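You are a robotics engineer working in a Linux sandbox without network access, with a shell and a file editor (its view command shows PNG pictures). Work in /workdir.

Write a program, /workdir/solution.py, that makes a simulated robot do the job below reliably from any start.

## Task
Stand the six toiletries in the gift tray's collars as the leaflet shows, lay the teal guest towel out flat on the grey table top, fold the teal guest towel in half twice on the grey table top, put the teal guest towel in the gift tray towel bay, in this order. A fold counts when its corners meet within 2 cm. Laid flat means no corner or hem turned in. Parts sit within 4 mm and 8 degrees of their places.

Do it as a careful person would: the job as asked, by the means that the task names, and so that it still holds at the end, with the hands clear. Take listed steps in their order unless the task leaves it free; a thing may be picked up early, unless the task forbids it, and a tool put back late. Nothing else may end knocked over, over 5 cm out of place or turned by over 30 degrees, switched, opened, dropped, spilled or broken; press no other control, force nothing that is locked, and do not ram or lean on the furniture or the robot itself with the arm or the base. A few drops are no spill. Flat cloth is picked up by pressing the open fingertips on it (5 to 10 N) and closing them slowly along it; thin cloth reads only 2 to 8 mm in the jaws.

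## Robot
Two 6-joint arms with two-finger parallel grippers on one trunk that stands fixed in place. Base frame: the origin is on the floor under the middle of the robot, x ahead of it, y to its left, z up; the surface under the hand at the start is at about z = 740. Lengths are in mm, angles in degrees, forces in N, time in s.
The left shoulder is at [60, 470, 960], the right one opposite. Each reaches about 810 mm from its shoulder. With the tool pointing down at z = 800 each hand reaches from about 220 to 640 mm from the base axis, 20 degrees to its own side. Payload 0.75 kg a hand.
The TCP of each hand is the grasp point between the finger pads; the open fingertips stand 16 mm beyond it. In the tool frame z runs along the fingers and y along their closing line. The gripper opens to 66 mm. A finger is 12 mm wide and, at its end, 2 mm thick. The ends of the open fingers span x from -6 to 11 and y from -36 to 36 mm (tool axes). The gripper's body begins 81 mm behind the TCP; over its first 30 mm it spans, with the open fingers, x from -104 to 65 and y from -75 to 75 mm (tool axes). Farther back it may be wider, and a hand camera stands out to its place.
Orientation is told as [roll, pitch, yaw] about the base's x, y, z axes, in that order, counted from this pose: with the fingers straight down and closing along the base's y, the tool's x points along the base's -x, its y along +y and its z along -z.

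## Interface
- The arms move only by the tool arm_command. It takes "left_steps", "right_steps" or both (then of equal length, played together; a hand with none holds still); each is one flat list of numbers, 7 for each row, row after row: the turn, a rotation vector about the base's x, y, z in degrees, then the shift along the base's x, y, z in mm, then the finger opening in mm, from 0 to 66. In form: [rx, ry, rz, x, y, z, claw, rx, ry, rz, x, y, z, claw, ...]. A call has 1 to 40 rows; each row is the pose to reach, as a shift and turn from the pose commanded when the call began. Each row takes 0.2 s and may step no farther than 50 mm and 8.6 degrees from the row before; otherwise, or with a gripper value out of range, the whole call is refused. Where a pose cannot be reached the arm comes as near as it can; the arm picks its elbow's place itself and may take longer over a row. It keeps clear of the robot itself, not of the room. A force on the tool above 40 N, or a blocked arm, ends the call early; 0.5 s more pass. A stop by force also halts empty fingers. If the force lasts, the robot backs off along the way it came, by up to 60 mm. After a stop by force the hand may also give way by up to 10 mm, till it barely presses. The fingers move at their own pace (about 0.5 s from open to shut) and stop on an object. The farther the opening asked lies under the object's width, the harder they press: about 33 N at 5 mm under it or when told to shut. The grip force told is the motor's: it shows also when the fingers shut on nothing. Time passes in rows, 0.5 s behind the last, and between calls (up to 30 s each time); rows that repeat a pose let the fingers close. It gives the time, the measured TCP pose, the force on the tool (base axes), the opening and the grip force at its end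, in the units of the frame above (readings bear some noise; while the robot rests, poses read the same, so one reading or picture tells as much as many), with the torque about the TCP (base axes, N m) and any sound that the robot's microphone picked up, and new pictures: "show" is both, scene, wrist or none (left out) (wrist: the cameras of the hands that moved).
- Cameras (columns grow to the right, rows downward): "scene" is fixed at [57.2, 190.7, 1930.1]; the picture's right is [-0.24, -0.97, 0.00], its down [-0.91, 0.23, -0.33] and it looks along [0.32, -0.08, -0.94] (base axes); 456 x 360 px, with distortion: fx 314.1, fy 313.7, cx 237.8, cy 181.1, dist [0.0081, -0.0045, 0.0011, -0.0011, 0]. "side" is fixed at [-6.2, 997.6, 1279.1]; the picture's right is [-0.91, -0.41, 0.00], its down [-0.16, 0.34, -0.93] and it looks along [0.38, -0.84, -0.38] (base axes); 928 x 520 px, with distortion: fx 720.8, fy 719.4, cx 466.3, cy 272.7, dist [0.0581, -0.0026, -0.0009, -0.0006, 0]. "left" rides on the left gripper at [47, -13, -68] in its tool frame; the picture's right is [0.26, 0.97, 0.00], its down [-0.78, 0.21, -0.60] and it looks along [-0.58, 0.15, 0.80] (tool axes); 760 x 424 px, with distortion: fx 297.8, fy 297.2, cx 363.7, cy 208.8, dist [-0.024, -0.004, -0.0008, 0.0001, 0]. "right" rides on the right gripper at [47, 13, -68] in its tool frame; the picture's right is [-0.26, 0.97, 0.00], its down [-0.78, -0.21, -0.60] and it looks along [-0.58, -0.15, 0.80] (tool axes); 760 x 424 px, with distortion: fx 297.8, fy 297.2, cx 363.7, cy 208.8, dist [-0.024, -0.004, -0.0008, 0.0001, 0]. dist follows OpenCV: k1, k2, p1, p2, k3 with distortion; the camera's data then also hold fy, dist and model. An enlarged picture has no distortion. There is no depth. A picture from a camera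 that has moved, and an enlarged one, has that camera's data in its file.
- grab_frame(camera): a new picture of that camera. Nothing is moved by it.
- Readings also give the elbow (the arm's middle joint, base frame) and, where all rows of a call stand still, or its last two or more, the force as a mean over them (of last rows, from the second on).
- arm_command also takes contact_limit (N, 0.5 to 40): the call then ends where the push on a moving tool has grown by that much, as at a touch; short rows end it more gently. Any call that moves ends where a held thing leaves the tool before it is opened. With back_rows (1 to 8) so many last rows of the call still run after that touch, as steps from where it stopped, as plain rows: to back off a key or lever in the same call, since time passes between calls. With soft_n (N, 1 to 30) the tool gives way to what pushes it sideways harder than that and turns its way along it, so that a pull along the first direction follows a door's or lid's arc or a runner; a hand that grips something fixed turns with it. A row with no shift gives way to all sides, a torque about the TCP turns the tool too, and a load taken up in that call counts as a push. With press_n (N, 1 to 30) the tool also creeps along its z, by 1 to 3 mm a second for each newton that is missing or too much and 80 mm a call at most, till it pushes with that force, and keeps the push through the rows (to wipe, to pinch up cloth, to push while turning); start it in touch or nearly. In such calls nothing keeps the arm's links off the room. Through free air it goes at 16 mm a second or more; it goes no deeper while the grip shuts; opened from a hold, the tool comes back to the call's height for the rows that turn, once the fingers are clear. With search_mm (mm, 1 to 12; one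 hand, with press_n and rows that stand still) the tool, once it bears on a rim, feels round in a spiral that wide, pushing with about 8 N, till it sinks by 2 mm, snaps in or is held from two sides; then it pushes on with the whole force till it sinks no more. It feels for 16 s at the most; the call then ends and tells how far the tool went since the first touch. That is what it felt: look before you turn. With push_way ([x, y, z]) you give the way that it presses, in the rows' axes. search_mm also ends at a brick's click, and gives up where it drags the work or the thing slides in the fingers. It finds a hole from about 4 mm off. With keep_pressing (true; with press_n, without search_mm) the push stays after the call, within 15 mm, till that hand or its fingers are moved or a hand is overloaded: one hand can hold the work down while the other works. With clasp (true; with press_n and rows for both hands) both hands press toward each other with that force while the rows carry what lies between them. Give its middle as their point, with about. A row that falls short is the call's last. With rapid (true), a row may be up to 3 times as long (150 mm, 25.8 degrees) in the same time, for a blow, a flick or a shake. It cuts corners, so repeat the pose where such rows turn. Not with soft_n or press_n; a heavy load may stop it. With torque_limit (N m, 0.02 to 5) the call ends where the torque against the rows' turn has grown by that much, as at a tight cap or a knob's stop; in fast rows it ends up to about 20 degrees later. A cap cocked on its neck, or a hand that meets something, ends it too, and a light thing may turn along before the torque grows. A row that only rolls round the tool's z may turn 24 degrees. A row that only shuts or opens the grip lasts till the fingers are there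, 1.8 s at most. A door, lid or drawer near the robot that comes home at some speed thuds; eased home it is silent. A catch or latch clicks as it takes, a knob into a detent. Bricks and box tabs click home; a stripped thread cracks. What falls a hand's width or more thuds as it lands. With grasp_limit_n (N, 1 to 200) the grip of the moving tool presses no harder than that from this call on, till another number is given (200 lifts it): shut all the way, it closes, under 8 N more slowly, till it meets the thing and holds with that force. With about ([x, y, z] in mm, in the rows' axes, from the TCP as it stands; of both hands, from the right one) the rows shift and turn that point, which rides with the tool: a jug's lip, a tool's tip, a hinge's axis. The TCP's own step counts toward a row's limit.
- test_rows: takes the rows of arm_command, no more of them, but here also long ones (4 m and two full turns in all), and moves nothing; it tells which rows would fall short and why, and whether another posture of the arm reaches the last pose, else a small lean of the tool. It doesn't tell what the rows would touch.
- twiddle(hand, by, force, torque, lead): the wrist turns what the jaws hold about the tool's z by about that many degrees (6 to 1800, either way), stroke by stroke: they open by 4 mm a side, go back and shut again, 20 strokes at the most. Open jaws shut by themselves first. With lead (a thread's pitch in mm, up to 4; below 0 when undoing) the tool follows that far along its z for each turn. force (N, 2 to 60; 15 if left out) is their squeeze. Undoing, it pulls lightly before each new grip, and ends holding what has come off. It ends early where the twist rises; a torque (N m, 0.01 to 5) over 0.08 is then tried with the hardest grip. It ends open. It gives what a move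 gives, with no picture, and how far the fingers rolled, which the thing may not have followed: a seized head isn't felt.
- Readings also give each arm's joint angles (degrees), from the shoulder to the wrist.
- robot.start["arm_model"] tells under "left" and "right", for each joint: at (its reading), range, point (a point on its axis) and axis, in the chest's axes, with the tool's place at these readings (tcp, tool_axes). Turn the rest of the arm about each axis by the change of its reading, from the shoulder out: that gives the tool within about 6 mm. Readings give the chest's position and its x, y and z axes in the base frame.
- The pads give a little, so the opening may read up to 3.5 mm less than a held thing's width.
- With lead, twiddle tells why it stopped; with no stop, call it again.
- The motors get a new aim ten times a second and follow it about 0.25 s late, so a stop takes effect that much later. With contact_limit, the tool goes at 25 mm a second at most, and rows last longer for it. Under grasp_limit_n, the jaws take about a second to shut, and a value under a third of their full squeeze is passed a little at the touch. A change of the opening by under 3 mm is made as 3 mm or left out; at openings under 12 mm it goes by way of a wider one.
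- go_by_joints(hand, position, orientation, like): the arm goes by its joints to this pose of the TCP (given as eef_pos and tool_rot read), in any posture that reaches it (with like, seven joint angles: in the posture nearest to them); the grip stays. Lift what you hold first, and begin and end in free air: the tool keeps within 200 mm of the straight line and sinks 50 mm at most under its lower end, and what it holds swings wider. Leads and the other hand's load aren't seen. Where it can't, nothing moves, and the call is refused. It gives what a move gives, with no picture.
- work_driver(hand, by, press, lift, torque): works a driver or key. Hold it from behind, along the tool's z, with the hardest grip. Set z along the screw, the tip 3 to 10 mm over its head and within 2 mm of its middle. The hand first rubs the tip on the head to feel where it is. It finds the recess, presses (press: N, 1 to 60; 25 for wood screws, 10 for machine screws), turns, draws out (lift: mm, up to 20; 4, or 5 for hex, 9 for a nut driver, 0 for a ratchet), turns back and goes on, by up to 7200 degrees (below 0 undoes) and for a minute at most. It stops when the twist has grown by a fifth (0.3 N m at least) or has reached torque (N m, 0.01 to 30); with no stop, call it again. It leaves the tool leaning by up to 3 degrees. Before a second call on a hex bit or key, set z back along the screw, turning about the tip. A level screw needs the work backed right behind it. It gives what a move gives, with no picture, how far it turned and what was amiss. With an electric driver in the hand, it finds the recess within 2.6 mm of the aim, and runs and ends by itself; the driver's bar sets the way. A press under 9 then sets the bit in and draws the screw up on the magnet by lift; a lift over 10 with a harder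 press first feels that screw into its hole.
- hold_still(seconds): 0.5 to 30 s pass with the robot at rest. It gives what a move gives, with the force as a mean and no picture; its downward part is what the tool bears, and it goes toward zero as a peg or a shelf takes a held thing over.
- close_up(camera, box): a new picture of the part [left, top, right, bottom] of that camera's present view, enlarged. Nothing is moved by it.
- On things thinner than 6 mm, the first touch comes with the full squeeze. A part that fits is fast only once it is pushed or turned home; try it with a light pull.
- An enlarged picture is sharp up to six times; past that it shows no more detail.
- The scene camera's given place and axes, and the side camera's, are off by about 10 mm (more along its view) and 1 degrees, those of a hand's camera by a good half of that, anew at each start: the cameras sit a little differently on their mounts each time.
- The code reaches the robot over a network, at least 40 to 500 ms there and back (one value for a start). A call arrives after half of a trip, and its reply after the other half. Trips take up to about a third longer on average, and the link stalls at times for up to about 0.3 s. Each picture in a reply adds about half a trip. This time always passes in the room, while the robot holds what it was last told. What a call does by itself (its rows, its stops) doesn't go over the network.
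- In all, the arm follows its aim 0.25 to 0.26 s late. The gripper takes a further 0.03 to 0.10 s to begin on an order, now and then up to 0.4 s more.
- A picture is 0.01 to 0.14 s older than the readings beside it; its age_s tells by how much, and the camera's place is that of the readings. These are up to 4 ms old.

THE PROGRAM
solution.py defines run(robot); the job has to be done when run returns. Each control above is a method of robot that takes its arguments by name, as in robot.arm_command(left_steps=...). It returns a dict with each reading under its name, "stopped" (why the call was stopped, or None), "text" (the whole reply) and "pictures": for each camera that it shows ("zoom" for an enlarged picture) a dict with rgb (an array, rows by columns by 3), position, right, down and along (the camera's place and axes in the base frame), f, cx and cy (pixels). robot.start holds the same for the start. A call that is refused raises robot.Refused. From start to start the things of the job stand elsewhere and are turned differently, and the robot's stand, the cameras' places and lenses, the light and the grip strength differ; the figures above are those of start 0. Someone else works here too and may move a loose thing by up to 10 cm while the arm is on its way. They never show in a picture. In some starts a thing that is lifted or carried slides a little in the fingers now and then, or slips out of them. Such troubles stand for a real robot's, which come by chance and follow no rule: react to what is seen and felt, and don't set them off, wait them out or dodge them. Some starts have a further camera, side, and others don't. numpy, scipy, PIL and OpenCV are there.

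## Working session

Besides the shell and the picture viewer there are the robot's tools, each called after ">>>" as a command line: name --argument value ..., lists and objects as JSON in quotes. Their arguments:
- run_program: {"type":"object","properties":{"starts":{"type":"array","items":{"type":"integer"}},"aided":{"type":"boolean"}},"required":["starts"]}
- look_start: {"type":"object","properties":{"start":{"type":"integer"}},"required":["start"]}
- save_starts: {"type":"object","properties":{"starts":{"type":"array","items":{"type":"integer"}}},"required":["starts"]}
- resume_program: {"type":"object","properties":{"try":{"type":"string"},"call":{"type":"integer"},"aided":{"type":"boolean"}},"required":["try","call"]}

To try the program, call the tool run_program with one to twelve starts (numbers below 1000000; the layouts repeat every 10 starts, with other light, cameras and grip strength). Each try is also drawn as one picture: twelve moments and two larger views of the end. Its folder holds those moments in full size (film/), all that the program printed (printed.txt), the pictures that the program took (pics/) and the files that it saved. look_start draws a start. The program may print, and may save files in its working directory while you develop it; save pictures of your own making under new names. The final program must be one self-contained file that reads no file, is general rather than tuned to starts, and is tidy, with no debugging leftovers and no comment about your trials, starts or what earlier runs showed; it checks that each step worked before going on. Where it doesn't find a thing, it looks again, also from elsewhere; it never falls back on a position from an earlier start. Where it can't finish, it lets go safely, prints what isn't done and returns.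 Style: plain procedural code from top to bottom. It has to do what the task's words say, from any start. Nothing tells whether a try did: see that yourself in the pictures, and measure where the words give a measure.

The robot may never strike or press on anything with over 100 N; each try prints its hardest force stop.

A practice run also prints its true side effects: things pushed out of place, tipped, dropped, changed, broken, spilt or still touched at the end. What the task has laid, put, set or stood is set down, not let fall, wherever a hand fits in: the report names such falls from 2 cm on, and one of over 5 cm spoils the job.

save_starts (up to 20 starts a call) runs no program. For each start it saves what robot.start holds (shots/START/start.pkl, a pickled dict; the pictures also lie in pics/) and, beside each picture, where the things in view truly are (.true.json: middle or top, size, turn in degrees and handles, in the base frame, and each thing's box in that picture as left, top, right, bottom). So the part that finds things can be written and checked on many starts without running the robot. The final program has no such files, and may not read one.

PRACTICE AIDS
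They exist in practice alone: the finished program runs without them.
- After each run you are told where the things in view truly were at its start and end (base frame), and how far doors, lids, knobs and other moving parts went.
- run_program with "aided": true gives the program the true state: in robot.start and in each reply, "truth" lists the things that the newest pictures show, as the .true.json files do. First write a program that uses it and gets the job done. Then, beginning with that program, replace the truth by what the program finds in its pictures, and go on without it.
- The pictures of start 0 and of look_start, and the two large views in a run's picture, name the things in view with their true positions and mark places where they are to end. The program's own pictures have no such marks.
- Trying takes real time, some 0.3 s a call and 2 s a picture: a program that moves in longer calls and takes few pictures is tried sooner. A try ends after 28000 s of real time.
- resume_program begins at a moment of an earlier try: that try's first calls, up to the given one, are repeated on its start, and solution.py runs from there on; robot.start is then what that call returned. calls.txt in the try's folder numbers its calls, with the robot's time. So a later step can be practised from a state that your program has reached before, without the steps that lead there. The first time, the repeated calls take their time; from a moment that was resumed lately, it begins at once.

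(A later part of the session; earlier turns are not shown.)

```bash
cd /workdir && ls src exp && wc -l src/*.py && cat src/a_motion.py src/b_vision.py
```

```text
exp:
a.py
base.py
dev_tail.py
e1.py
e2.py
e3.py
e4.py
e5.py
e6.py
e7.py
p1.py
w0.py
w1.py
w10.py
w11.py
w12.py
w2.py
w3.py
w4.py
w5.py
w6.py
w7.py
w8.py
w9.py
wrun.py

src:
a_motion.py
b_vision.py
c_tray.py
d_things.py
e_room.py
f_survey.py
g_items.py
h_cloth.py
i_hold.py
j_flat.py
k_fold.py
   268 src/a_motion.py
   268 src/b_vision.py
   116 src/c_tray.py
   245 src/d_things.py
   114 src/e_room.py
   127 src/f_survey.py
   416 src/g_items.py
   112 src/h_cloth.py
   211 src/i_hold.py
   143 src/j_flat.py
    91 src/k_fold.py
  2111 total
"""Pack the gift tray: six toiletries into their collars, then the towel spread, folded and laid in.

Lengths are in mm and angles in degrees, in the base frame. A pose is a pair (point, axes).
A hand's pose is that of the point midway between its fingertips.
"""
import cv2
import numpy as np
from scipy.optimize import least_squares
from scipy.spatial import ConvexHull

HANDS = ("left", "right")
SIDE = {"left": 1, "right": -1}
OTHER = {"left": "right", "right": "left"}
TABLE = 740.0
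X, Y, Z = np.eye(3)
S = {}  # all that is measured during the job


class GiveUp(Exception):
    """A step that did not work, however it was tried."""


# ---------------------------------------------------------------- geometry

def turn(vector):
    return cv2.Rodrigues(np.radians(np.asarray(vector, float)))[0]


def turn_of(axes):
    return np.degrees(cv2.Rodrigues(axes)[0].ravel())


def length(v):
    return float(np.linalg.norm(v))


def unit(v):
    return v / (np.linalg.norm(v, axis=-1, keepdims=True) + 1e-9)


def wrap(angle, period=360):
    return (angle + period / 2) % period - period / 2


def bearing(v):
    return float(np.degrees(np.arctan2(v[1], v[0])))


def heading(yaw):
    return turn(Z * yaw)[:, 0]


def at(point, z):
    return np.array([point[0], point[1], z], float)


def chain(a, b):
    """The pose b, given in the frame a, in the frame that a is given in."""
    return a[0] + a[1] @ b[0], a[1] @ b[1]


def inverse(pose):
    return -pose[1].T @ pose[0], pose[1].T


def placed(pose, points):
    return pose[0] + points @ pose[1].T


def nudged(pose, step):
    """The pose turned about its own point by step[:3] and shifted by step[3:]."""
    return pose[0] + step[3:], turn(step[:3]) @ pose[1]


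def step_between(a, b):
    return np.r_[turn_of(b[1] @ a[1].T), b[0] - a[0]]


def attitude(yaw, tilt=0.0, roll=0.0):
    """Tool axes of a hand that faces yaw, its fingers leaning forward from straight down by tilt."""
    return turn(Z * yaw) @ turn(-Y * tilt) @ turn(X * roll) @ np.diag([-1.0, 1.0, -1.0])


# ---------------------------------------------------------------- the arms

TIP = 16.0  # from the TCP to the fingertips
PAD_MIDDLE = 2.0 * X  # the pads lie a little beside the tool's axis
FOREARM_TO_TOOL = np.array([[0.0, 0, 1], [0, 1, 0], [-1, 0, 0]])
JOINT_LOW = np.array([-170, -88, -76, -170, 15, -170])
JOINT_HIGH = np.array([170, 78, 75, 170, 123, 170])
FRICTION_LAG = np.array([0.27, 0.56, 0.49, 0.15, 0.14, 0.32])  # how far a moving joint trails its aim


def set_up_arms(robot):
    S.update(robot=robot, reply=robot.start, arm={}, held={})
    chest = np.array(robot.start["chest position"])
    for hand in HANDS:
        model = robot.start["arm_model"][hand]
        shoulder, elbow, wrist = (np.array(model["point"][i]) for i in (1, 3, 5))
        S["arm"][hand] = dict(
            shoulder=chest + shoulder,
            links=(length(elbow - shoulder), length(wrist - elbow), length(model["tcp"] - wrist) + TIP),
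            offsets=np.zeros(6), lag=np.zeros(6), claw=66.0)


def forward(hand, q):
    """The hand's pose at these joint angles."""
    arm = S["arm"][hand]
    upper, fore, tool = arm["links"]
    waist = turn(Z * q[0])
    forearm = waist @ turn(Y * (q[1] + q[2]))
    axes = forearm @ turn(X * q[3]) @ turn(Y * q[4]) @ turn(X * q[5]) @ FOREARM_TO_TOOL
    elbow = arm["shoulder"] + upper * (waist @ turn(Y * q[1]))[:, 2]
    return elbow + fore * forearm[:, 0] + tool * axes[:, 2], axes


def joints(hand, pose):
    """The joint angles that give the pose, or that come nearest to it."""
    arm = S["arm"][hand]
    upper, fore, tool = arm["links"]
    wrist = pose[0] - tool * pose[1][:, 2] - arm["shoulder"]
    span = length(wrist)
    at_shoulder = np.degrees(np.arccos(np.clip((upper**2 + span**2 - fore**2) / (2 * upper * span), -1, 1)))
    at_elbow = np.degrees(np.arccos(np.clip((upper**2 + fore**2 - span**2) / (2 * upper * fore), -1, 1)))
    q = [bearing(wrist), bearing([wrist[2], length(wrist[:2])]) - at_shoulder, 90 - at_elbow]
    m = (turn(Z * q[0]) @ turn(Y * (q[1] + q[2]))).T @ pose[1] @ FOREARM_TO_TOOL.T
    bend = np.degrees(np.arccos(np.clip(m[0, 0], -1, 1)))
    return np.array(q + [bearing([-m[2, 0], m[1, 0]]), bend, bearing([m[0, 2], m[0, 1]])])


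def true_pose(hand, q):
    """Where the hand really is when its joints read q."""
    point, axes = forward(hand, q + S["arm"][hand]["offsets"])
    return point + axes @ PAD_MIDDLE, axes


def read_joints(hand, pose):
    """What the joints read when the hand really is at the pose."""
    return joints(hand, (pose[0] - pose[1] @ PAD_MIDDLE, pose[1])) - S["arm"][hand]["offsets"]


def slack(hand, pose):
    """How far the joints are from their nearest limit at the pose; negative if it is out of reach."""
    q = read_joints(hand, pose)
    return float(min((q - JOINT_LOW).min(), (JOINT_HIGH - q).min()))


def joints_now(hand):
    roll, pitch, yaw = S["reply"][hand + "_tool_rot"]
    axes = attitude(yaw, -pitch, roll)
    return joints(hand, (np.array(S["reply"][hand + "_eef_pos"]) + TIP * axes[:, 2], axes))


def hand_pose(hand):
    return true_pose(hand, joints_now(hand))


def opening(hand):
    return S["reply"][hand + "_opening"]


def force(hand):
    return np.array(S["reply"][hand + "_ft_force"])


def command(**arguments):
    S["reply"] = S["robot"].arm_command(**arguments)
    return S["reply"]["stopped"]


def tcp_step(hand, q_from, q_to):
    """The turn and shift of a row that takes the joints from one reading to another."""
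    (a, a_axes), (b, b_axes) = forward(hand, q_from), forward(hand, q_to)
    return step_between((a - TIP * a_axes[:, 2], a_axes), (b - TIP * b_axes[:, 2], b_axes))


def within_reach(hand, pose):
    """The pose, drawn toward the shoulder if the arm is too short for it."""
    upper, fore, tool = S["arm"][hand]["links"]
    wrist = pose[0] - tool * pose[1][:, 2] - S["arm"][hand]["shoulder"]
    return pose[0] - unit(wrist) * max(0, length(wrist) - 0.989 * (upper + fore)), pose[1]


def joint_track(hand, poses, counts):
    """Joint readings along straight lines through the poses, and each joint's lag on the way."""
    q, lag, start = joints_now(hand), S["arm"][hand]["lag"], hand_pose(hand)
    track = []
    for pose, count in zip(poses, counts):
        step = step_between(start, pose)
        for i in range(1, count + 1):
            q_next = read_joints(hand, within_reach(hand, nudged(start, step * i / count)))
            moving = np.abs(q_next - q) > 0.04
            lag = np.where(moving, np.sign(q_next - q) * FRICTION_LAG, lag)
            q = np.where(moving, q_next, q)
            track.append((q_next, lag))
        start = pose
    return track


def eased(tracks, aims):
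    """The tracks, with further rows wherever one would step farther than a row may."""
    result = {hand: [] for hand in tracks}
    for i in range(len(next(iter(tracks.values())))):
        steps = [tcp_step(hand, aims[hand], sum(track[i])) for hand, track in tracks.items()]
        parts = 1 + int(max(max(length(step[:3]) / 8.2, length(step[3:]) / 48) for step in steps))
        for hand, track in tracks.items():
            q, lag = track[i]
            result[hand] += [(aim - lag, lag) for aim in np.linspace(aims[hand], q + lag, parts + 1)[1:]]
        aims = {hand: sum(track[i]) for hand, track in tracks.items()}
    return result


def move(paths, pace=32.0, rest=0, widen=0.0, **options):
    """Take each hand through its list of poses, all in step, at pace mm a row, leading the aim by the joints'
    friction, while the fingers part by widen mm a row. Returns why the move was stopped, or None."""
    spans = []
    for hand, poses in paths.items():
        steps = [step_between(a, b) for a, b in zip([hand_pose(hand)] + poses, poses)]
        spans.append([max(length(s[3:]) / pace, length(s[:3]) / min(6.0, 2 + pace / 5)) for s in steps])
    counts = np.maximum(np.ceil(np.max(spans, axis=0)), 1).astype(int)
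    tracks = {hand: joint_track(hand, poses, counts) for hand, poses in paths.items()}
    aims = {hand: joints_now(hand) + S["arm"][hand]["lag"] for hand in paths}
    tracks = eased({hand: track + track[-1:] * rest for hand, track in tracks.items()}, aims)
    for first in range(0, len(next(iter(tracks.values()))), 40):
        rows, before = {}, {hand: joints_now(hand) for hand in paths}
        for hand, track in tracks.items():
            rows[hand + "_steps"] = []
            for q, lag in track[first:first + 40]:
                S["arm"][hand]["claw"] = min(66.0, S["arm"][hand]["claw"] + widen)
                rows[hand + "_steps"] += [float(v) for v in (*tcp_step(hand, aims[hand], q + lag), S["arm"][hand]["claw"])]
        stopped = command(**rows, **options)
        for hand, track in tracks.items():
            q, lag = track[first:first + 40][-1]
            aims[hand] = q + lag
            short = np.clip(q + lag - joints_now(hand), -FRICTION_LAG, FRICTION_LAG)
            far = np.abs(joints_now(hand) - before[hand]) > 0.15
            S["arm"][hand]["lag"] = np.zeros(6) if stopped else np.where(far, lag, short)
        if stopped:
            return stopped
    return None


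def go(hand, *poses, **options):
    return move({hand: list(poses)}, **options)


def settle(goals, within=1.5, tries=4):
    """Correct the hands until they rest that near their goals; height counts for less."""
    for _ in range(tries):
        off = {hand: [goal] for hand, goal in goals.items()
               if length((step_between(hand_pose(hand), goal) * [1, 1, 1, 1, 1, 0.4])) > within}
        if not off or move(off, pace=10):
            return


def shifted(hand, shift):
    point, axes = hand_pose(hand)
    return point + shift, axes


def set_claws(openings, rows=2, **options):
    """Take the fingers to these openings, evenly over that many rows."""
    steps = {}
    for hand, width in openings.items():
        widths = [*np.linspace(min(66, max(0, opening(hand))), width, rows)[1:], width]
        steps[hand + "_steps"] = [float(v) for w in widths for v in (0, 0, 0, 0, 0, 0, w)]
        S["arm"][hand]["claw"] = float(width)
    return command(**steps, **options)


# ---------------------------------------------------------------- pictures

FINGERTIPS = 3.8 * X  # the point between the visible ends of the fingers


def camera_pose(picture):
    u, _, v = np.linalg.svd(np.array([picture["right"], picture["down"], picture["along"]], float).T)
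    return np.array(picture["position"], float), u @ v


def set_up_cameras(robot):
    S["camera"] = {}
    for name in ("scene",) + HANDS:
        picture = robot.start["pictures"][name]
        pose = camera_pose(picture)
        if name in HANDS:
            pose = chain(inverse(forward(name, joints_now(name))), pose)
        S["camera"][name] = dict(given=pose, error=np.zeros(6), lens=lens_of(picture), balance=np.ones(3),
                                 fingers=chain(inverse(pose), (FINGERTIPS, np.eye(3))))


def lens_of(picture):
    return dict(focus=np.array([picture["f"], picture.get("fy", picture["f"])]),
                middle=np.array([picture["cx"], picture["cy"]]),
                dist=np.array(picture.get("dist", np.zeros(5)), float),
                size=np.array(picture["rgb"].shape[1::-1]))


def lens_pose(name, q):
    """Where a camera really is; q is what the joints of a hand's camera read."""
    camera = S["camera"][name]
    if name not in HANDS:
        return nudged(camera["given"], camera["error"])
    axes = turn(camera["error"][:3]) @ camera["given"][1]
    return chain(forward(name, q + S["arm"][name]["offsets"]), (FINGERTIPS - axes @ camera["fingers"][0], axes))


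def view_of(name, picture):
    camera = S["camera"][name]
    q = joints(name, chain(camera_pose(picture), inverse(camera["given"]))) if name in HANDS else None
    rgb = cv2.GaussianBlur(picture["rgb"].astype(np.float32), (0, 0), 0.7)
    return dict(lens_of(picture), name=name, q=q, pose=lens_pose(name, q), raw=rgb,
                rgb=rgb * camera["balance"].astype(np.float32), opening=opening(name) if name in HANDS else None)


def look(name, points=None):
    """A new picture; with points, one that is enlarged as far as it can be to show them all."""
    if points is not None:
        lens = S["camera"][name]["lens"]
        pixels = project(dict(lens, pose=lens_pose(name, joints_now(name) if name in HANDS else None)), points)
        low, high = pixels.min(0), pixels.max(0)
        half = lens["size"] / 2 * max(((high - low) / lens["size"]).max(), 1 / 6)
        if (half < 0.45 * lens["size"]).all():
            middle = np.clip((low + high) / 2, half, lens["size"] - half)
            box = [int(round(v)) for v in (*(middle - half), *(middle + half))]
            return view_of(name, S["robot"].close_up(camera=name, box=box)["pictures"]["zoom"])
    return view_of(name, S["robot"].grab_frame(camera=name)["pictures"][name])


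def learn_balance(view):
    """Take the grey of the table for the camera's white."""
    pixels = view["raw"][::3, ::3].reshape(-1, 3)
    bright = pixels.max(1)
    grey = pixels[(bright > 70) & (bright < 245) & (np.ptp(pixels, axis=1) < 0.22 * bright)]
    if len(grey) > 500:
        S["camera"][view["name"]]["balance"] = np.median(grey.mean(1, keepdims=True) / grey, axis=0)
    view["rgb"] = view["raw"] * S["camera"][view["name"]]["balance"].astype(np.float32)


def project(view, points):
    local = (np.asarray(points, float) - view["pose"][0]) @ view["pose"][1]
    flat = local[..., :2] / np.maximum(local[..., 2:], 1.0)
    x, y = flat[..., 0], flat[..., 1]
    k1, k2, p1, p2, k3 = view["dist"]
    r2 = np.minimum(x * x + y * y, 3.0)
    gain = 1 + r2 * (k1 + r2 * (k2 + r2 * k3))
    bent = np.stack([x * gain + 2 * p1 * x * y + p2 * (r2 + 2 * x * x),
                     y * gain + 2 * p2 * x * y + p1 * (r2 + 2 * y * y)], axis=-1)
    return view["middle"] + view["focus"] * bent


def on_level(view, pixels, z):
    """The points at height z that these pixels show."""
    (fx, fy), (cx, cy) = view["focus"], view["middle"]
    flat = cv2.undistortPoints(np.array(pixels, float).reshape(-1, 1, 2).copy(),
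                               np.array([[fx, 0, cx], [0, fy, cy], [0, 0, 1]]), view["dist"])[:, 0]
    rays = np.c_[flat, np.ones(len(flat))] @ view["pose"][1].T
    points = view["pose"][0] + rays * (z - view["pose"][0][2]) / np.minimum(rays[:, 2:], -0.05)
    return points.reshape(np.shape(pixels)[:-1] + (3,))


def scale_at(view, points):
    """Pixels to the mm at these points."""
    return view["focus"][0] / np.maximum(20.0, (points - view["pose"][0]) @ view["pose"][1][:, 2])


def sample(image, pixels):
    """The image's values at rows of pixels; NaN outside it."""
    return cv2.remap(image, pixels.astype(np.float32), None, cv2.INTER_LINEAR,
                     borderMode=cv2.BORDER_CONSTANT, borderValue=(np.nan,) * 3)


def tint(rgb, hue, narrow=1.5):
    """How strongly each pixel shows the hue: 0 for grey and for other hues, 0.5 for a full colour."""
    r, g, b = rgb[..., 0], rgb[..., 1], rgb[..., 2]
    total = r + g + b + 40
    u, v = (r - (g + b) / 2) / total, 0.866 * (g - b) / total
    cos, sin = np.cos(np.radians(hue)), np.sin(np.radians(hue))
    return np.maximum(u * cos + v * sin - narrow * np.abs(v * cos - u * sin), 0).astype(np.float32)


def brightness(rgb):
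    return np.log(rgb.mean(-1) + 15).astype(np.float32)


def hull_mask(view, points):
    mask = np.zeros(view["size"][::-1], np.uint8)
    pixels = np.clip(project(view, points), -5000, 5000)
    cv2.fillConvexPoly(mask, cv2.convexHull(np.round(pixels * 8).astype(np.int32)), 1, shift=3)
    return mask.astype(bool)


def from_above(view, image, low, high, z, cell):
    """The image laid out over the level z from corner low to corner high; rows go along x, columns along y."""
    xs, ys = np.meshgrid(np.arange(low[0], high[0], cell), np.arange(low[1], high[1], cell), indexing="ij")
    return sample(image, project(view, np.dstack([xs, ys, np.full(xs.shape, z)])))


def grown(mask, pixels):
    size = 2 * int(round(pixels)) + 1
    return cv2.dilate(mask.astype(np.uint8), cv2.getStructuringElement(cv2.MORPH_ELLIPSE, (size, size))) > 0


# ---------------------------------------------------------------- fitting a known shape to its edges

def find_edges(view, pose, edges, reach):
    """Look across each edge, up to reach mm either way, for the steepest drop of its image.
    edges is a list of (image, least drop, points, directions along, directions outward)."""
    found = []
    zoom = max(1.0, 0.5 * view["focus"][0] / S["camera"][view["name"]]["lens"]["focus"][0])
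    for image, least, points, along, outward in edges:
        if len(points) == 0:
            continue
        world = placed(pose, points)
        pixels = project(view, world)
        tangent = unit(project(view, placed(pose, points + along)) - pixels)
        normal = tangent[:, ::-1] * [1, -1]
        normal *= np.sign(np.sum((project(view, placed(pose, points + outward)) - pixels) * normal, 1))[:, None]
        scale = scale_at(view, world)
        half = max(2.0 * zoom, reach * np.median(scale))
        offsets = np.arange(-half - 2 * zoom, half + 2.01 * zoom, 0.5 * zoom)
        profile = sample(image, pixels[:, None] + normal[:, None] * offsets[:, None])
        drop = np.nan_to_num(profile[:, :-4] - profile[:, 4:])
        offsets = offsets[2:-2]
        best = (drop * (1 - 0.4 * (offsets / half)**2)).argmax(1)
        rows, inner = np.arange(len(best)), np.clip(best, 2, len(offsets) - 3)
        weights = np.maximum(drop[rows[:, None], inner[:, None] + np.arange(-2, 3)], 0)**2 + 1e-9
        offset = offsets[inner] + 0.5 * zoom * (weights @ np.arange(-2, 3)) / weights.sum(1)
        good = (drop[rows, best] > least) & (best == inner)
        seen = ~np.isnan(profile[:, len(offsets) // 2 + 2])
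        found.append((points[good], (pixels + normal * offset[:, None])[good], (normal / scale[:, None])[good],
                      seen[seen]))
    return [np.concatenate(part) for part in zip(*found)]


def fit_edges(view, guess, outline, reaches, spread, within=0.8):
    """Fit a shape's pose to the picture. outline(pose) gives its edges, spread how far the guess
    may be off (three turns, three shifts). Returns the pose, the share of the visible outline that
    agrees with it, and how firmly the picture fixes each of the six."""
    step, share, firmness = np.zeros(6), 0.0, np.zeros((6, 6))
    for reach in reaches:
        pose = nudged(guess, step)
        points, targets, normals, seen = find_edges(view, pose, outline(pose), reach)
        if len(points) < 10:
            return pose, 0.0, np.zeros((6, 6))
        noise = max(0.4, reach / 3)

        def misfit(s):
            return np.sum((project(view, placed(nudged(guess, s), points)) - targets) * normals, 1) / noise

        for _ in range(6):
            errors = misfit(step)
            slopes = np.stack([(misfit(step + 0.01 * e) - errors) / 0.01 for e in np.eye(6)], 1)
            weights = 1 / (1 + errors**2)**2
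            firmness = slopes.T @ (slopes * weights[:, None])
            prior = np.diag(1 / np.square(spread))
            step = step - np.linalg.solve(firmness + prior, slopes.T @ (weights * errors) + prior @ step)
        share = np.sum(np.abs(misfit(step)) * noise < within) / max(len(seen), 30)
    return nudged(guess, step), share, firmness


def line_edges(a, b, outward, spacing=6.0):
    a, b = np.array(a, float), np.array(b, float)
    count = max(2, int(length(b - a) / spacing))
    points = a + (b - a) * ((np.arange(count) + 0.5) / count)[:, None]
    return points, np.tile(unit(b - a), (count, 1)), np.tile(outward, (count, 1)).astype(float)


def joined(edge_lists):
    return [np.concatenate(part) for part in zip(*edge_lists)]


def ring(radius, z, count=48):
    angles = np.arange(count) * 2 * np.pi / count
    return np.c_[radius * np.cos(angles), radius * np.sin(angles), np.full(count, z)]


def block(xs, ys, zs):
    return np.array([[x, y, z] for x in xs for y in ys for z in zs], float)


def silhouette(view, pose, corners, spacing=2.0):
    """Edges around a convex shape, as the camera sees it."""
    order = cv2.convexHull(project(view, placed(pose, corners)).astype(np.float32), returnPoints=False)[:, 0]
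    loop = corners[np.r_[order, order[0]]]
    way = np.r_[0, np.cumsum(np.linalg.norm(np.diff(loop, axis=0), axis=1))]
    marks = np.arange(spacing / 2, way[-1], spacing)
    index = np.searchsorted(way, marks) - 1
    along = unit(loop[index + 1] - loop[index])
    points = loop[index] + along * (marks - way[index])[:, None]
    return points, along, unit(points - corners.mean(0))


# ---------------------------------------------------------------- the fingers

FINGER_END = np.array([[11.3, 7, -25], [5.1, 0.5, 0], [5.1, 0, 0], [-5.1, 0, 0], [-9.6, 0, -25]])


def finger_edges(width):
    lines = []
    for side in (-1, 1):
        corners = (FINGER_END + Y * width / 2) * [1, side, 1]
        inside = np.array([0, side * (width / 2 + 3), -14])
        for a, b in ((0, 1), (2, 3), (3, 4)):
            lines.append(line_edges(corners[a], corners[b], unit((corners[a] + corners[b]) / 2 - inside), 1.0))
    return joined(lines)


def find_fingers(hand, views):
    """Where the open fingertips are, seen from the hand's camera, and how well the pictures bear it out."""
    light = np.max([brightness(v["rgb"]) - np.percentile(brightness(v["rgb"]), 75) for v in views], axis=0)
    view = dict(views[0], pose=(np.zeros(3), np.eye(3)))
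    guess = inverse(S["camera"][hand]["given"])
    points, _, outward = edges = finger_edges(opening(hand))
    steps = np.arange(-18, 19, 1.5)
    shifts = block(steps, steps, steps[::2])[:, None]
    soft = cv2.GaussianBlur(np.clip(light, -1.2, -0.3), (0, 0), 2)
    contrast = sum(sign * sample(soft, project(view, placed(guess, shifts + (points + sign * 2.5 * outward)[::4])))
                   for sign in (-1, 1))
    guess = placed(guess, shifts[np.nan_to_num(contrast).sum(1).argmax(), 0]), guess[1]
    dark = -np.minimum(light, -0.2).astype(np.float32)
    pose, share, _ = fit_edges(view, guess, lambda _: [(dark, 0.15, *edges)], (4, 2, 1, 1), [0.2] * 3 + [10] * 3)
    return pose, share


def behind_fingers(view):
    """The pixels of a view that the camera's own fingers hide."""
    mask = np.zeros(view["size"][::-1], bool)
    if view["name"] in HANDS:
        end = np.r_[FINGER_END[1:4], FINGER_END[[1, 3]] + 2.8 * (FINGER_END[[0, 4]] - FINGER_END[[1, 3]])]
        end = np.r_[np.r_[end, end[3:] * [1, 0, 1]] + Y * view["opening"] / 2, end[3:] + 27 * Y]
        for side in (-1, 1):
            corners = (end * [1, side, 1])[:, None] + block((-1, 1), (-0.7, 1.5) if side > 0 else (-1.5, 0.7), (1,))
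            mask |= hull_mask(view, placed(chain(view["pose"], S["camera"][view["name"]]["fingers"]),
                                           corners.reshape(-1, 3)))
    return mask
```

```bash
cd /workdir && cat src/h_cloth.py src/i_hold.py
```

```text
# ---------------------------------------------------------------- the towel's outline

TOWEL, PLY = (293.0, 352.0), 6.0


def outline_of(cloth, low, cell):
    """Points 2 mm apart around a map's patch, anticlockwise."""
    contour = max(cv2.findContours(cloth.astype(np.uint8), cv2.RETR_EXTERNAL, cv2.CHAIN_APPROX_NONE)[0], key=len)
    loop = low + cell * contour[:, 0, ::-1]
    loop = (np.roll(loop, 1, axis=0) + loop + np.roll(loop, -1, axis=0)) / 3
    loop = np.r_[loop, loop[:1]]
    way = np.r_[0, np.cumsum(np.linalg.norm(np.diff(loop, axis=0), axis=1))]
    marks = np.arange(0, way[-1], 2.0)
    return np.c_[np.interp(marks, way, loop[:, 0]), np.interp(marks, way, loop[:, 1]), np.full(len(marks), TABLE)]


def area_of(loop):
    """The share of the whole towel's area that the outline holds."""
    return cv2.contourArea(loop[:, :2].astype(np.float32)) / np.prod(TOWEL)


def spot_on(loop, point, inward, reach=28):
    """The outline's spot nearest to the point, with the direction inward and that many points of the rim either side."""
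    rim = np.roll(loop, reach - np.linalg.norm(loop - point, axis=1).argmin(), axis=0)[:2 * reach + 1]
    return dict(point=rim[reach], inward=inward, rim=rim - rim[reach])


def moved(spot, shift, inward):
    """A spot beside this one that is known by the same rim."""
    return dict(point=spot["point"] + shift, inward=inward, rim=spot["rim"] - shift)


def sharpened(vertex):
    """The vertex as the crossing of the two straight hems beside it, if it is a square corner."""
    arms = vertex["rim"][20::-1], vertex["rim"][36:]
    (a, b), (along_a, along_b) = (arm.mean(0) for arm in arms), (unit(arm[-7:].mean(0) - arm[:7].mean(0)) for arm in arms)
    sine = np.cross(along_b, along_a)[2]
    shift = a + along_a * np.cross(along_b, b - a)[2] / max(sine, 0.1)
    if sine < 0.93 or length(shift) > 11:
        return dict(vertex, square=False)
    steps = np.arange(0.0, 57, 2)[:, None]
    return dict(vertex, square=True, point=vertex["point"] + shift, rim=np.r_[along_a * steps[:0:-1], along_b * steps])


def vertices(loop, bluntest=150):
    """The outline's convex spots, each also with its index and its angle."""
    ahead, behind = (np.roll(loop, shift, axis=0) - loop for shift in (-18, 18))
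    angles = np.degrees(np.arctan2(np.cross(ahead, behind)[:, 2], np.sum(ahead * behind, 1))) % 360
    least = np.min([np.roll(angles, shift) for shift in range(-12, 13)], axis=0)
    return [sharpened(dict(spot_on(loop, loop[i], unit(unit(ahead[i]) + unit(behind[i]))), index=i, angle=angles[i]))
            for i in np.flatnonzero((angles == least) & (angles < bluntest))]


def hems_of(loop):
    """The straight stretches of the outline between two vertices, each with its ends, direction, length and bulge."""
    corners, hems = vertices(loop), []
    for first, last in zip(corners, corners[1:] + corners[:1]):
        run = np.roll(loop, -first["index"], axis=0)[:(last["index"] - first["index"]) % len(loop) + 1]
        span = last["point"] - first["point"]
        hem = dict(ends=(first, last), middle=run[len(run) // 2], along=unit(span), inward=np.cross(Z, unit(span)),
                   length=length(span), bulge=np.abs(np.cross(run - first["point"], unit(span))[:, 2]).max())
        if hem["bulge"] < 22 and hem["length"] > 90:
            hems.append(hem)
    return hems


def oblong(loop):
    """The near, right, far and left hem, if the outline has four straight ones with square corners; else None."""
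    hems = hems_of(loop)
    if len(hems) != 4 or not all(end["square"] for hem in hems for end in hem["ends"]):
        return None
    first = int(np.argmax([hem["inward"][0] for hem in hems]))
    return hems[first:] + hems[:first]


def shade(views, points, inward):
    """How much darker it is just outside the points than just inside them, as at a ply's edge that faces a camera."""
    darker = []
    for view in views:
        green = np.where(behind_fingers(view), np.nan, view["rgb"][..., 1]).astype(np.float32)
        outside, inside = (sample(green, project(view, points + offset * inward)) for offset in (-3, 6))
        darker.append(np.nan_to_num(1 - outside / (inside + 1)))
    return np.max(darker, axis=0)


def stand_off(middle):
    """Open both hands and take them high up on either side of the point, looking at it."""
    for hand in HANDS:
        S["arm"][hand]["claw"] = 66.0
    move({hand: [raised(hand_pose(hand), 880)] for hand in HANDS}, pace=42)
    for hand in HANDS if middle[1] > 0 else HANDS[::-1]:
        y = np.clip(middle[1], -120, 150) + SIDE[hand] * 290
        travel(hand, (np.array([np.clip(middle[0] - 60, 290, 330), y, 1130]), attitude(-SIDE[hand] * 88, 10)), pace=42)


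def survey_towel():
    """Both hands' views of the towel, and its outline."""
    for _ in range(3):
        stand_off(S["towel"])
        views = [look(hand) for hand in HANDS]
        cloth = towel_map(views, TABLE + PLY / 2, 2.0)
        if cloth.sum() < 1000:
            cloth = towel_map([look("scene")], TABLE + PLY, 2.0)
            if cloth.sum() < 1000:
                break
            views = []
        last, S["towel"] = S["towel"], at(MAP_LOW + 2.0 * np.argwhere(cloth).mean(0), TABLE)
        if views and length(S["towel"] - last) < 110:
            return views, outline_of(cloth, MAP_LOW, 2.0)
    raise GiveUp("the towel is nowhere to be seen")


# ---------------------------------------------------------------- holding cloth

ANY_WAY = block((0, 180), (0, -15, 15, -30, 30, -45, 45), (-30, -15, 0, 15, 30, 42))  # facing, askew and tilt of a pinch
ACROSS = block((-90, 90), (0, -10, 10, -20, 20), (-15, 0, 15, 25, 35, 45))


def sight_vertex(hand, vertex, z):
    """Where the hand's camera has the vertex from close by; None if it is not there."""
    view, rim = look(hand), vertex["rim"]
    teal = np.minimum(tint(view["rgb"], TEAL, 2.0), 0.09) + np.where(behind_fingers(view), np.nan, 0).astype(np.float32)
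    along = unit(rim[6:] - rim[:-6])
    pose, share, _ = fit_edges(view, (at(vertex["point"], z), np.eye(3)),
                               lambda _: [(teal, 0.02, rim[3:-3], along, np.cross(along, Z))],
                               (16, 10, 6, 4), [0.05, 0.05, 3, 12, 12, 0.05], within=3)
    return at(pose[0], TABLE) if share > 0.4 else None


def yaw_of(hand):
    """Where the hand would face if it stood upright, counted on from where its arm points."""
    point, axes = hand_pose(hand)
    lean = np.cross(axes[:, 2], -Z)
    axes = turn(unit(lean) * np.degrees(np.arccos(-axes[2, 2]))) @ axes
    return facing(hand, point) + wrap(bearing(-axes[:, 0]) - facing(hand, point))


def leaning(hand, point, yaw, points):
    """The pose at the point, facing yaw, that leans no more than reach and room ask for."""
    outward, best = heading(facing(hand, point)), (-np.inf, None)
    for lean in range(0, 76, 5):
        for way in (outward, -X, X) if lean else (X,):
            pose = point, turn(np.cross(way, Z) * lean) @ attitude(yaw)
            margin = min(slack(hand, pose) - 10, trunk_gap(hand, pose) - 5, clearance(pose, hand_boxes(None, 10), points) - 12)
            best = max(best, (margin, pose), key=lambda entry: entry[0])
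        if best[0] > 0:
            break
    return best[1]


def over(pose, height=70):
    """The pose from which the hand sees the spot that it is to pinch."""
    return pose[0] + height * Z + (0.2 * height) * unit(pose[1][:, 0] * [1, 1, 0]), pose[1]


def pinches(hand, vertex, inset, ways=ANY_WAY, dip=0):
    """The poses in which the hand can pinch the cloth that far in from the vertex, as (cost, pose), the best first."""
    point, found = at(vertex["point"] + inset * vertex["inward"], TABLE + PLY), []
    points = np.r_[obstacles(heap=False), other_hand(hand)]
    for about, askew, tilt in ways:
        pose = point, turn(np.cross(vertex["inward"], Z) * dip) @ attitude(bearing(vertex["inward"]) + about + askew, tilt)
        spare = min(slack(hand, pose), slack(hand, over(pose)))
        if spare > 4 and min(trunk_gap(hand, pose), trunk_gap(hand, over(pose))) > 0:
            room = min(clearance(here, hand_boxes(None, 66), points) for here in (pose, over(pose)))
            if room > 5:
                found.append((abs(askew) / 15 + abs(tilt) / 20 + abs(read_joints(hand, pose)[5]) / 90
                              + max(0, 10 - spare) / 4 + max(0, 20 - room) / 8, pose))
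    return sorted(found, key=lambda entry: entry[0])


def hands_apart(poses):
    """The gap between the two hands at these poses."""
    return clearance(poses["left"], hand_boxes(None, 66), placed(poses["right"], PALM_SKIN))


def two_pinches(pair, *how):
    """The best poses for the left and the right hand on these two vertices, as (cost, poses); None if there are none."""
    options = [(a[0] + b[0], dict(left=a[1], right=b[1]))
               for b in pinches("right", pair["right"], *how)[:12] for a in pinches("left", pair["left"], *how)[:12]]
    for cost, poses in sorted(options, key=lambda entry: entry[0]):
        if hands_apart(poses) > 25 and hands_apart({hand: over(pose) for hand, pose in poses.items()}) > 15:
            return cost, poses
    return None


def best_pair(pairs, *how):
    """Of these (cost, spot, spot), the pair that the hands can best pinch, as (poses, spots); None if there is none."""
    best = np.inf, None
    for cost, *spots in sorted(pairs, key=lambda entry: entry[0]):
        pair = dict(zip(HANDS, sorted(spots, key=lambda spot: -spot["point"][1])))
        found = cost < best[0] and two_pinches(pair, *how)
        if found and cost + found[0] < best[0]:
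            best = cost + found[0], (found[1], pair)
    return best[1]


def together(*stages, **options):
    """Take the hands through these stages, each of which has a pose for each hand; go on if cloth slips from one."""
    for _ in range(3):
        stopped = move({hand: [stage[hand] for stage in stages] for hand in stages[0]}, **options)
        if "held thing" not in (stopped or ""):
            break
        gaps = [sum(length(pose[0] - hand_pose(hand)[0]) for hand, pose in stage.items()) for stage in stages]
        stages = stages[int(np.argmin(gaps)):]


def has_cloth(hand):
    return S["arm"][hand]["claw"] == 0 and opening(hand) > 1.0


def pinch(goals, spots, gape=40.0, plies=1):
    """Look again at each hand's spot, press the open fingertips on the cloth and close them along it. On several
    plies the inner finger stays where it is and pins them. Gives for each hand where it pressed and how much
    cloth it has beyond the fingertips, or None if the cloth was not there or not caught."""
    for hand in HANDS:
        if hand not in goals and not has_cloth(hand):
            park(hand)
    try:
        for hand, pose in goals.items():
            travel(hand, over(pose), pace=42)
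    except GiveUp:
        return None
    seen = {hand: sight_vertex(hand, spots[hand], TABLE + PLY * (plies - 0.5)) for hand in goals}
    if any(point is None for point in seen.values()):
        return None
    goals = {hand: (point + seen[hand] - spots[hand]["point"] + 3 * (plies - 1) * Z, axes) for hand, (point, axes) in goals.items()}
    for hand in goals:
        S["arm"][hand]["claw"] = gape
    above = {hand: (point + (10 + PLY * plies) * Z, axes) for hand, (point, axes) in goals.items()}
    together(above, pace=16)
    settle(above, within=2.5, tries=2)
    together(goals, pace=6)

    def press(widths):
        slide = {hand: spots[hand]["inward"] * (plies > 1) / 2 for hand in goals}
        command(press_n=7 + (plies > 1), push_way=[0, 0, -1], **{hand + "_steps": [
            float(v) for width in widths for v in (0, 0, 0, *slide[hand] * (gape - width), width)] for hand in goals})

    press([gape] * 5)
    bites = {}
    for hand in goals:
        tip = hand_pose(hand)[0]
        close = sight_vertex(hand, dict(spots[hand], point=seen[hand]), tip[2] + PLY * plies / 3)
        bites[hand] = tip, (tip - (seen[hand] if close is None else close)) @ spots[hand]["inward"] + gape / 2
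    press([*np.linspace(gape, 0, 9), 0])
    set_claws({hand: 0 for hand in goals})
    for hand in goals:
        S["arm"][hand]["lag"] = np.zeros(6)
    if all(has_cloth(hand) for hand in goals):
        return bites
    release({hand: np.zeros(3) for hand in goals})
    return None


def laying_place():
    """The flat towel's lane and the x of its near hem, between the table's edge and the leaflet."""
    edge, page = S["tray"][0][0] - TRAY_HALF - 45, leaflet_points()
    y = 130 - 0.5 * max(edge - 225, 0)
    far = page[np.abs(page[:, 1] - y) < 200, 0].min(initial=700) - 12
    return y, max(min(far - TOWEL[0] - 5, 235), edge + 22)


def sweep(paths, spin=0.0, **options):
    """Take the fingertips, which hold cloth, through these points, and turn the hands by spin as far as they can."""
    points, poses = obstacles(heap=False), {}
    corners = {hand: [hand_pose(hand)[0], *path] for hand, path in paths.items()}
    counts = np.max([np.linalg.norm(np.diff(path, axis=0), axis=1) for path in corners.values()], axis=0) // 60 + 1
    for hand, path in corners.items():
        spots = np.concatenate([np.linspace(a, b, int(count) + 1)[1:] for a, b, count in zip(path, path[1:], counts)])
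        ahead = facing(hand, path[-1])
        yaws = np.linspace(yaw_of(hand), np.clip(yaw_of(hand) + spin, ahead - 145, ahead + 145), len(spots) + 1)[1:]
        poses[hand] = [leaning(hand, spot, yaw, points) for spot, yaw in zip(spots, yaws)]
    together(*(dict(zip(poses, stage)) for stage in zip(*poses.values())), **options)


def release(ways, comb=0):
    """Open the hands, each shifting its way so that the finger behind stays where it is. Let that finger comb
    the hem out by that many mm, and lift the hands off."""
    together(*({hand: shifted(hand, (4.5 * way + 0.7 * Z) * row) for hand, way in ways.items()} for row in range(1, 5)),
             widen=10.5)
    if comb:
        together({hand: shifted(hand, comb * way + 4 * Z) for hand, way in ways.items()}, pace=8)
    together({hand: shifted(hand, 70 * Z) for hand in ways}, pace=15)


def abreast(gap, *stages):
    """Paths for both hands, that far apart on either side of the towel's lane, through these (x, height)."""
    return {hand: [np.array([x, laying_place()[0] + SIDE[hand] * gap / 2, TABLE + height]) for x, height in stages]
            for hand in HANDS}


def lift_abreast(gap, height):
    """Lift the cloth that both hands hold over the lane, turning them about their middle; tells whether both kept it."""
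    left, right = (hand_pose(hand)[0] + 110 * Z for hand in HANDS)
    (y, near), middle, span = laying_place(), (left + right) / 2, left - right
    spin, shift = 90 - bearing(span), np.array([near + 110, y, TABLE + height]) - middle
    change = gap * heading(bearing(span)) - span
    sweep({hand: [middle + share * shift + SIDE[hand] * turn(Z * spin * share) @ (span + share * change) / 2
                  for share in (0, 0.25, 0.5, 0.75, 1)] for hand in HANDS}, spin, pace=26)
    return all(has_cloth(hand) for hand in HANDS)


def spread_out(gap, away):
    """Lift the cloth that both hands hold and draw it down on the table, away from the robot or toward it.
    Tells whether both hands kept it to the end."""
    y, near = laying_place()
    if away:
        start, end = near - 5, near + 278
        way = (start + 50, 220), (end - 30, 50)
    else:
        start, end = near + 285, near + 32
        way = (start - 85, 227), (end + 35, 50)
    if not lift_abreast(gap - 12, 360):
        return False
    sweep(abreast(gap, (start, 300), (start, 268)), pace=22, rest=5)
    if not all(has_cloth(hand) for hand in HANDS):
        return False
    sweep(abreast(gap, *way, (end, 12)), pace=30)
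    release({hand: np.zeros(3) for hand in HANDS})
    S.update(towel=np.array([near + 150, y, TABLE]), laid=end)
    return True
```

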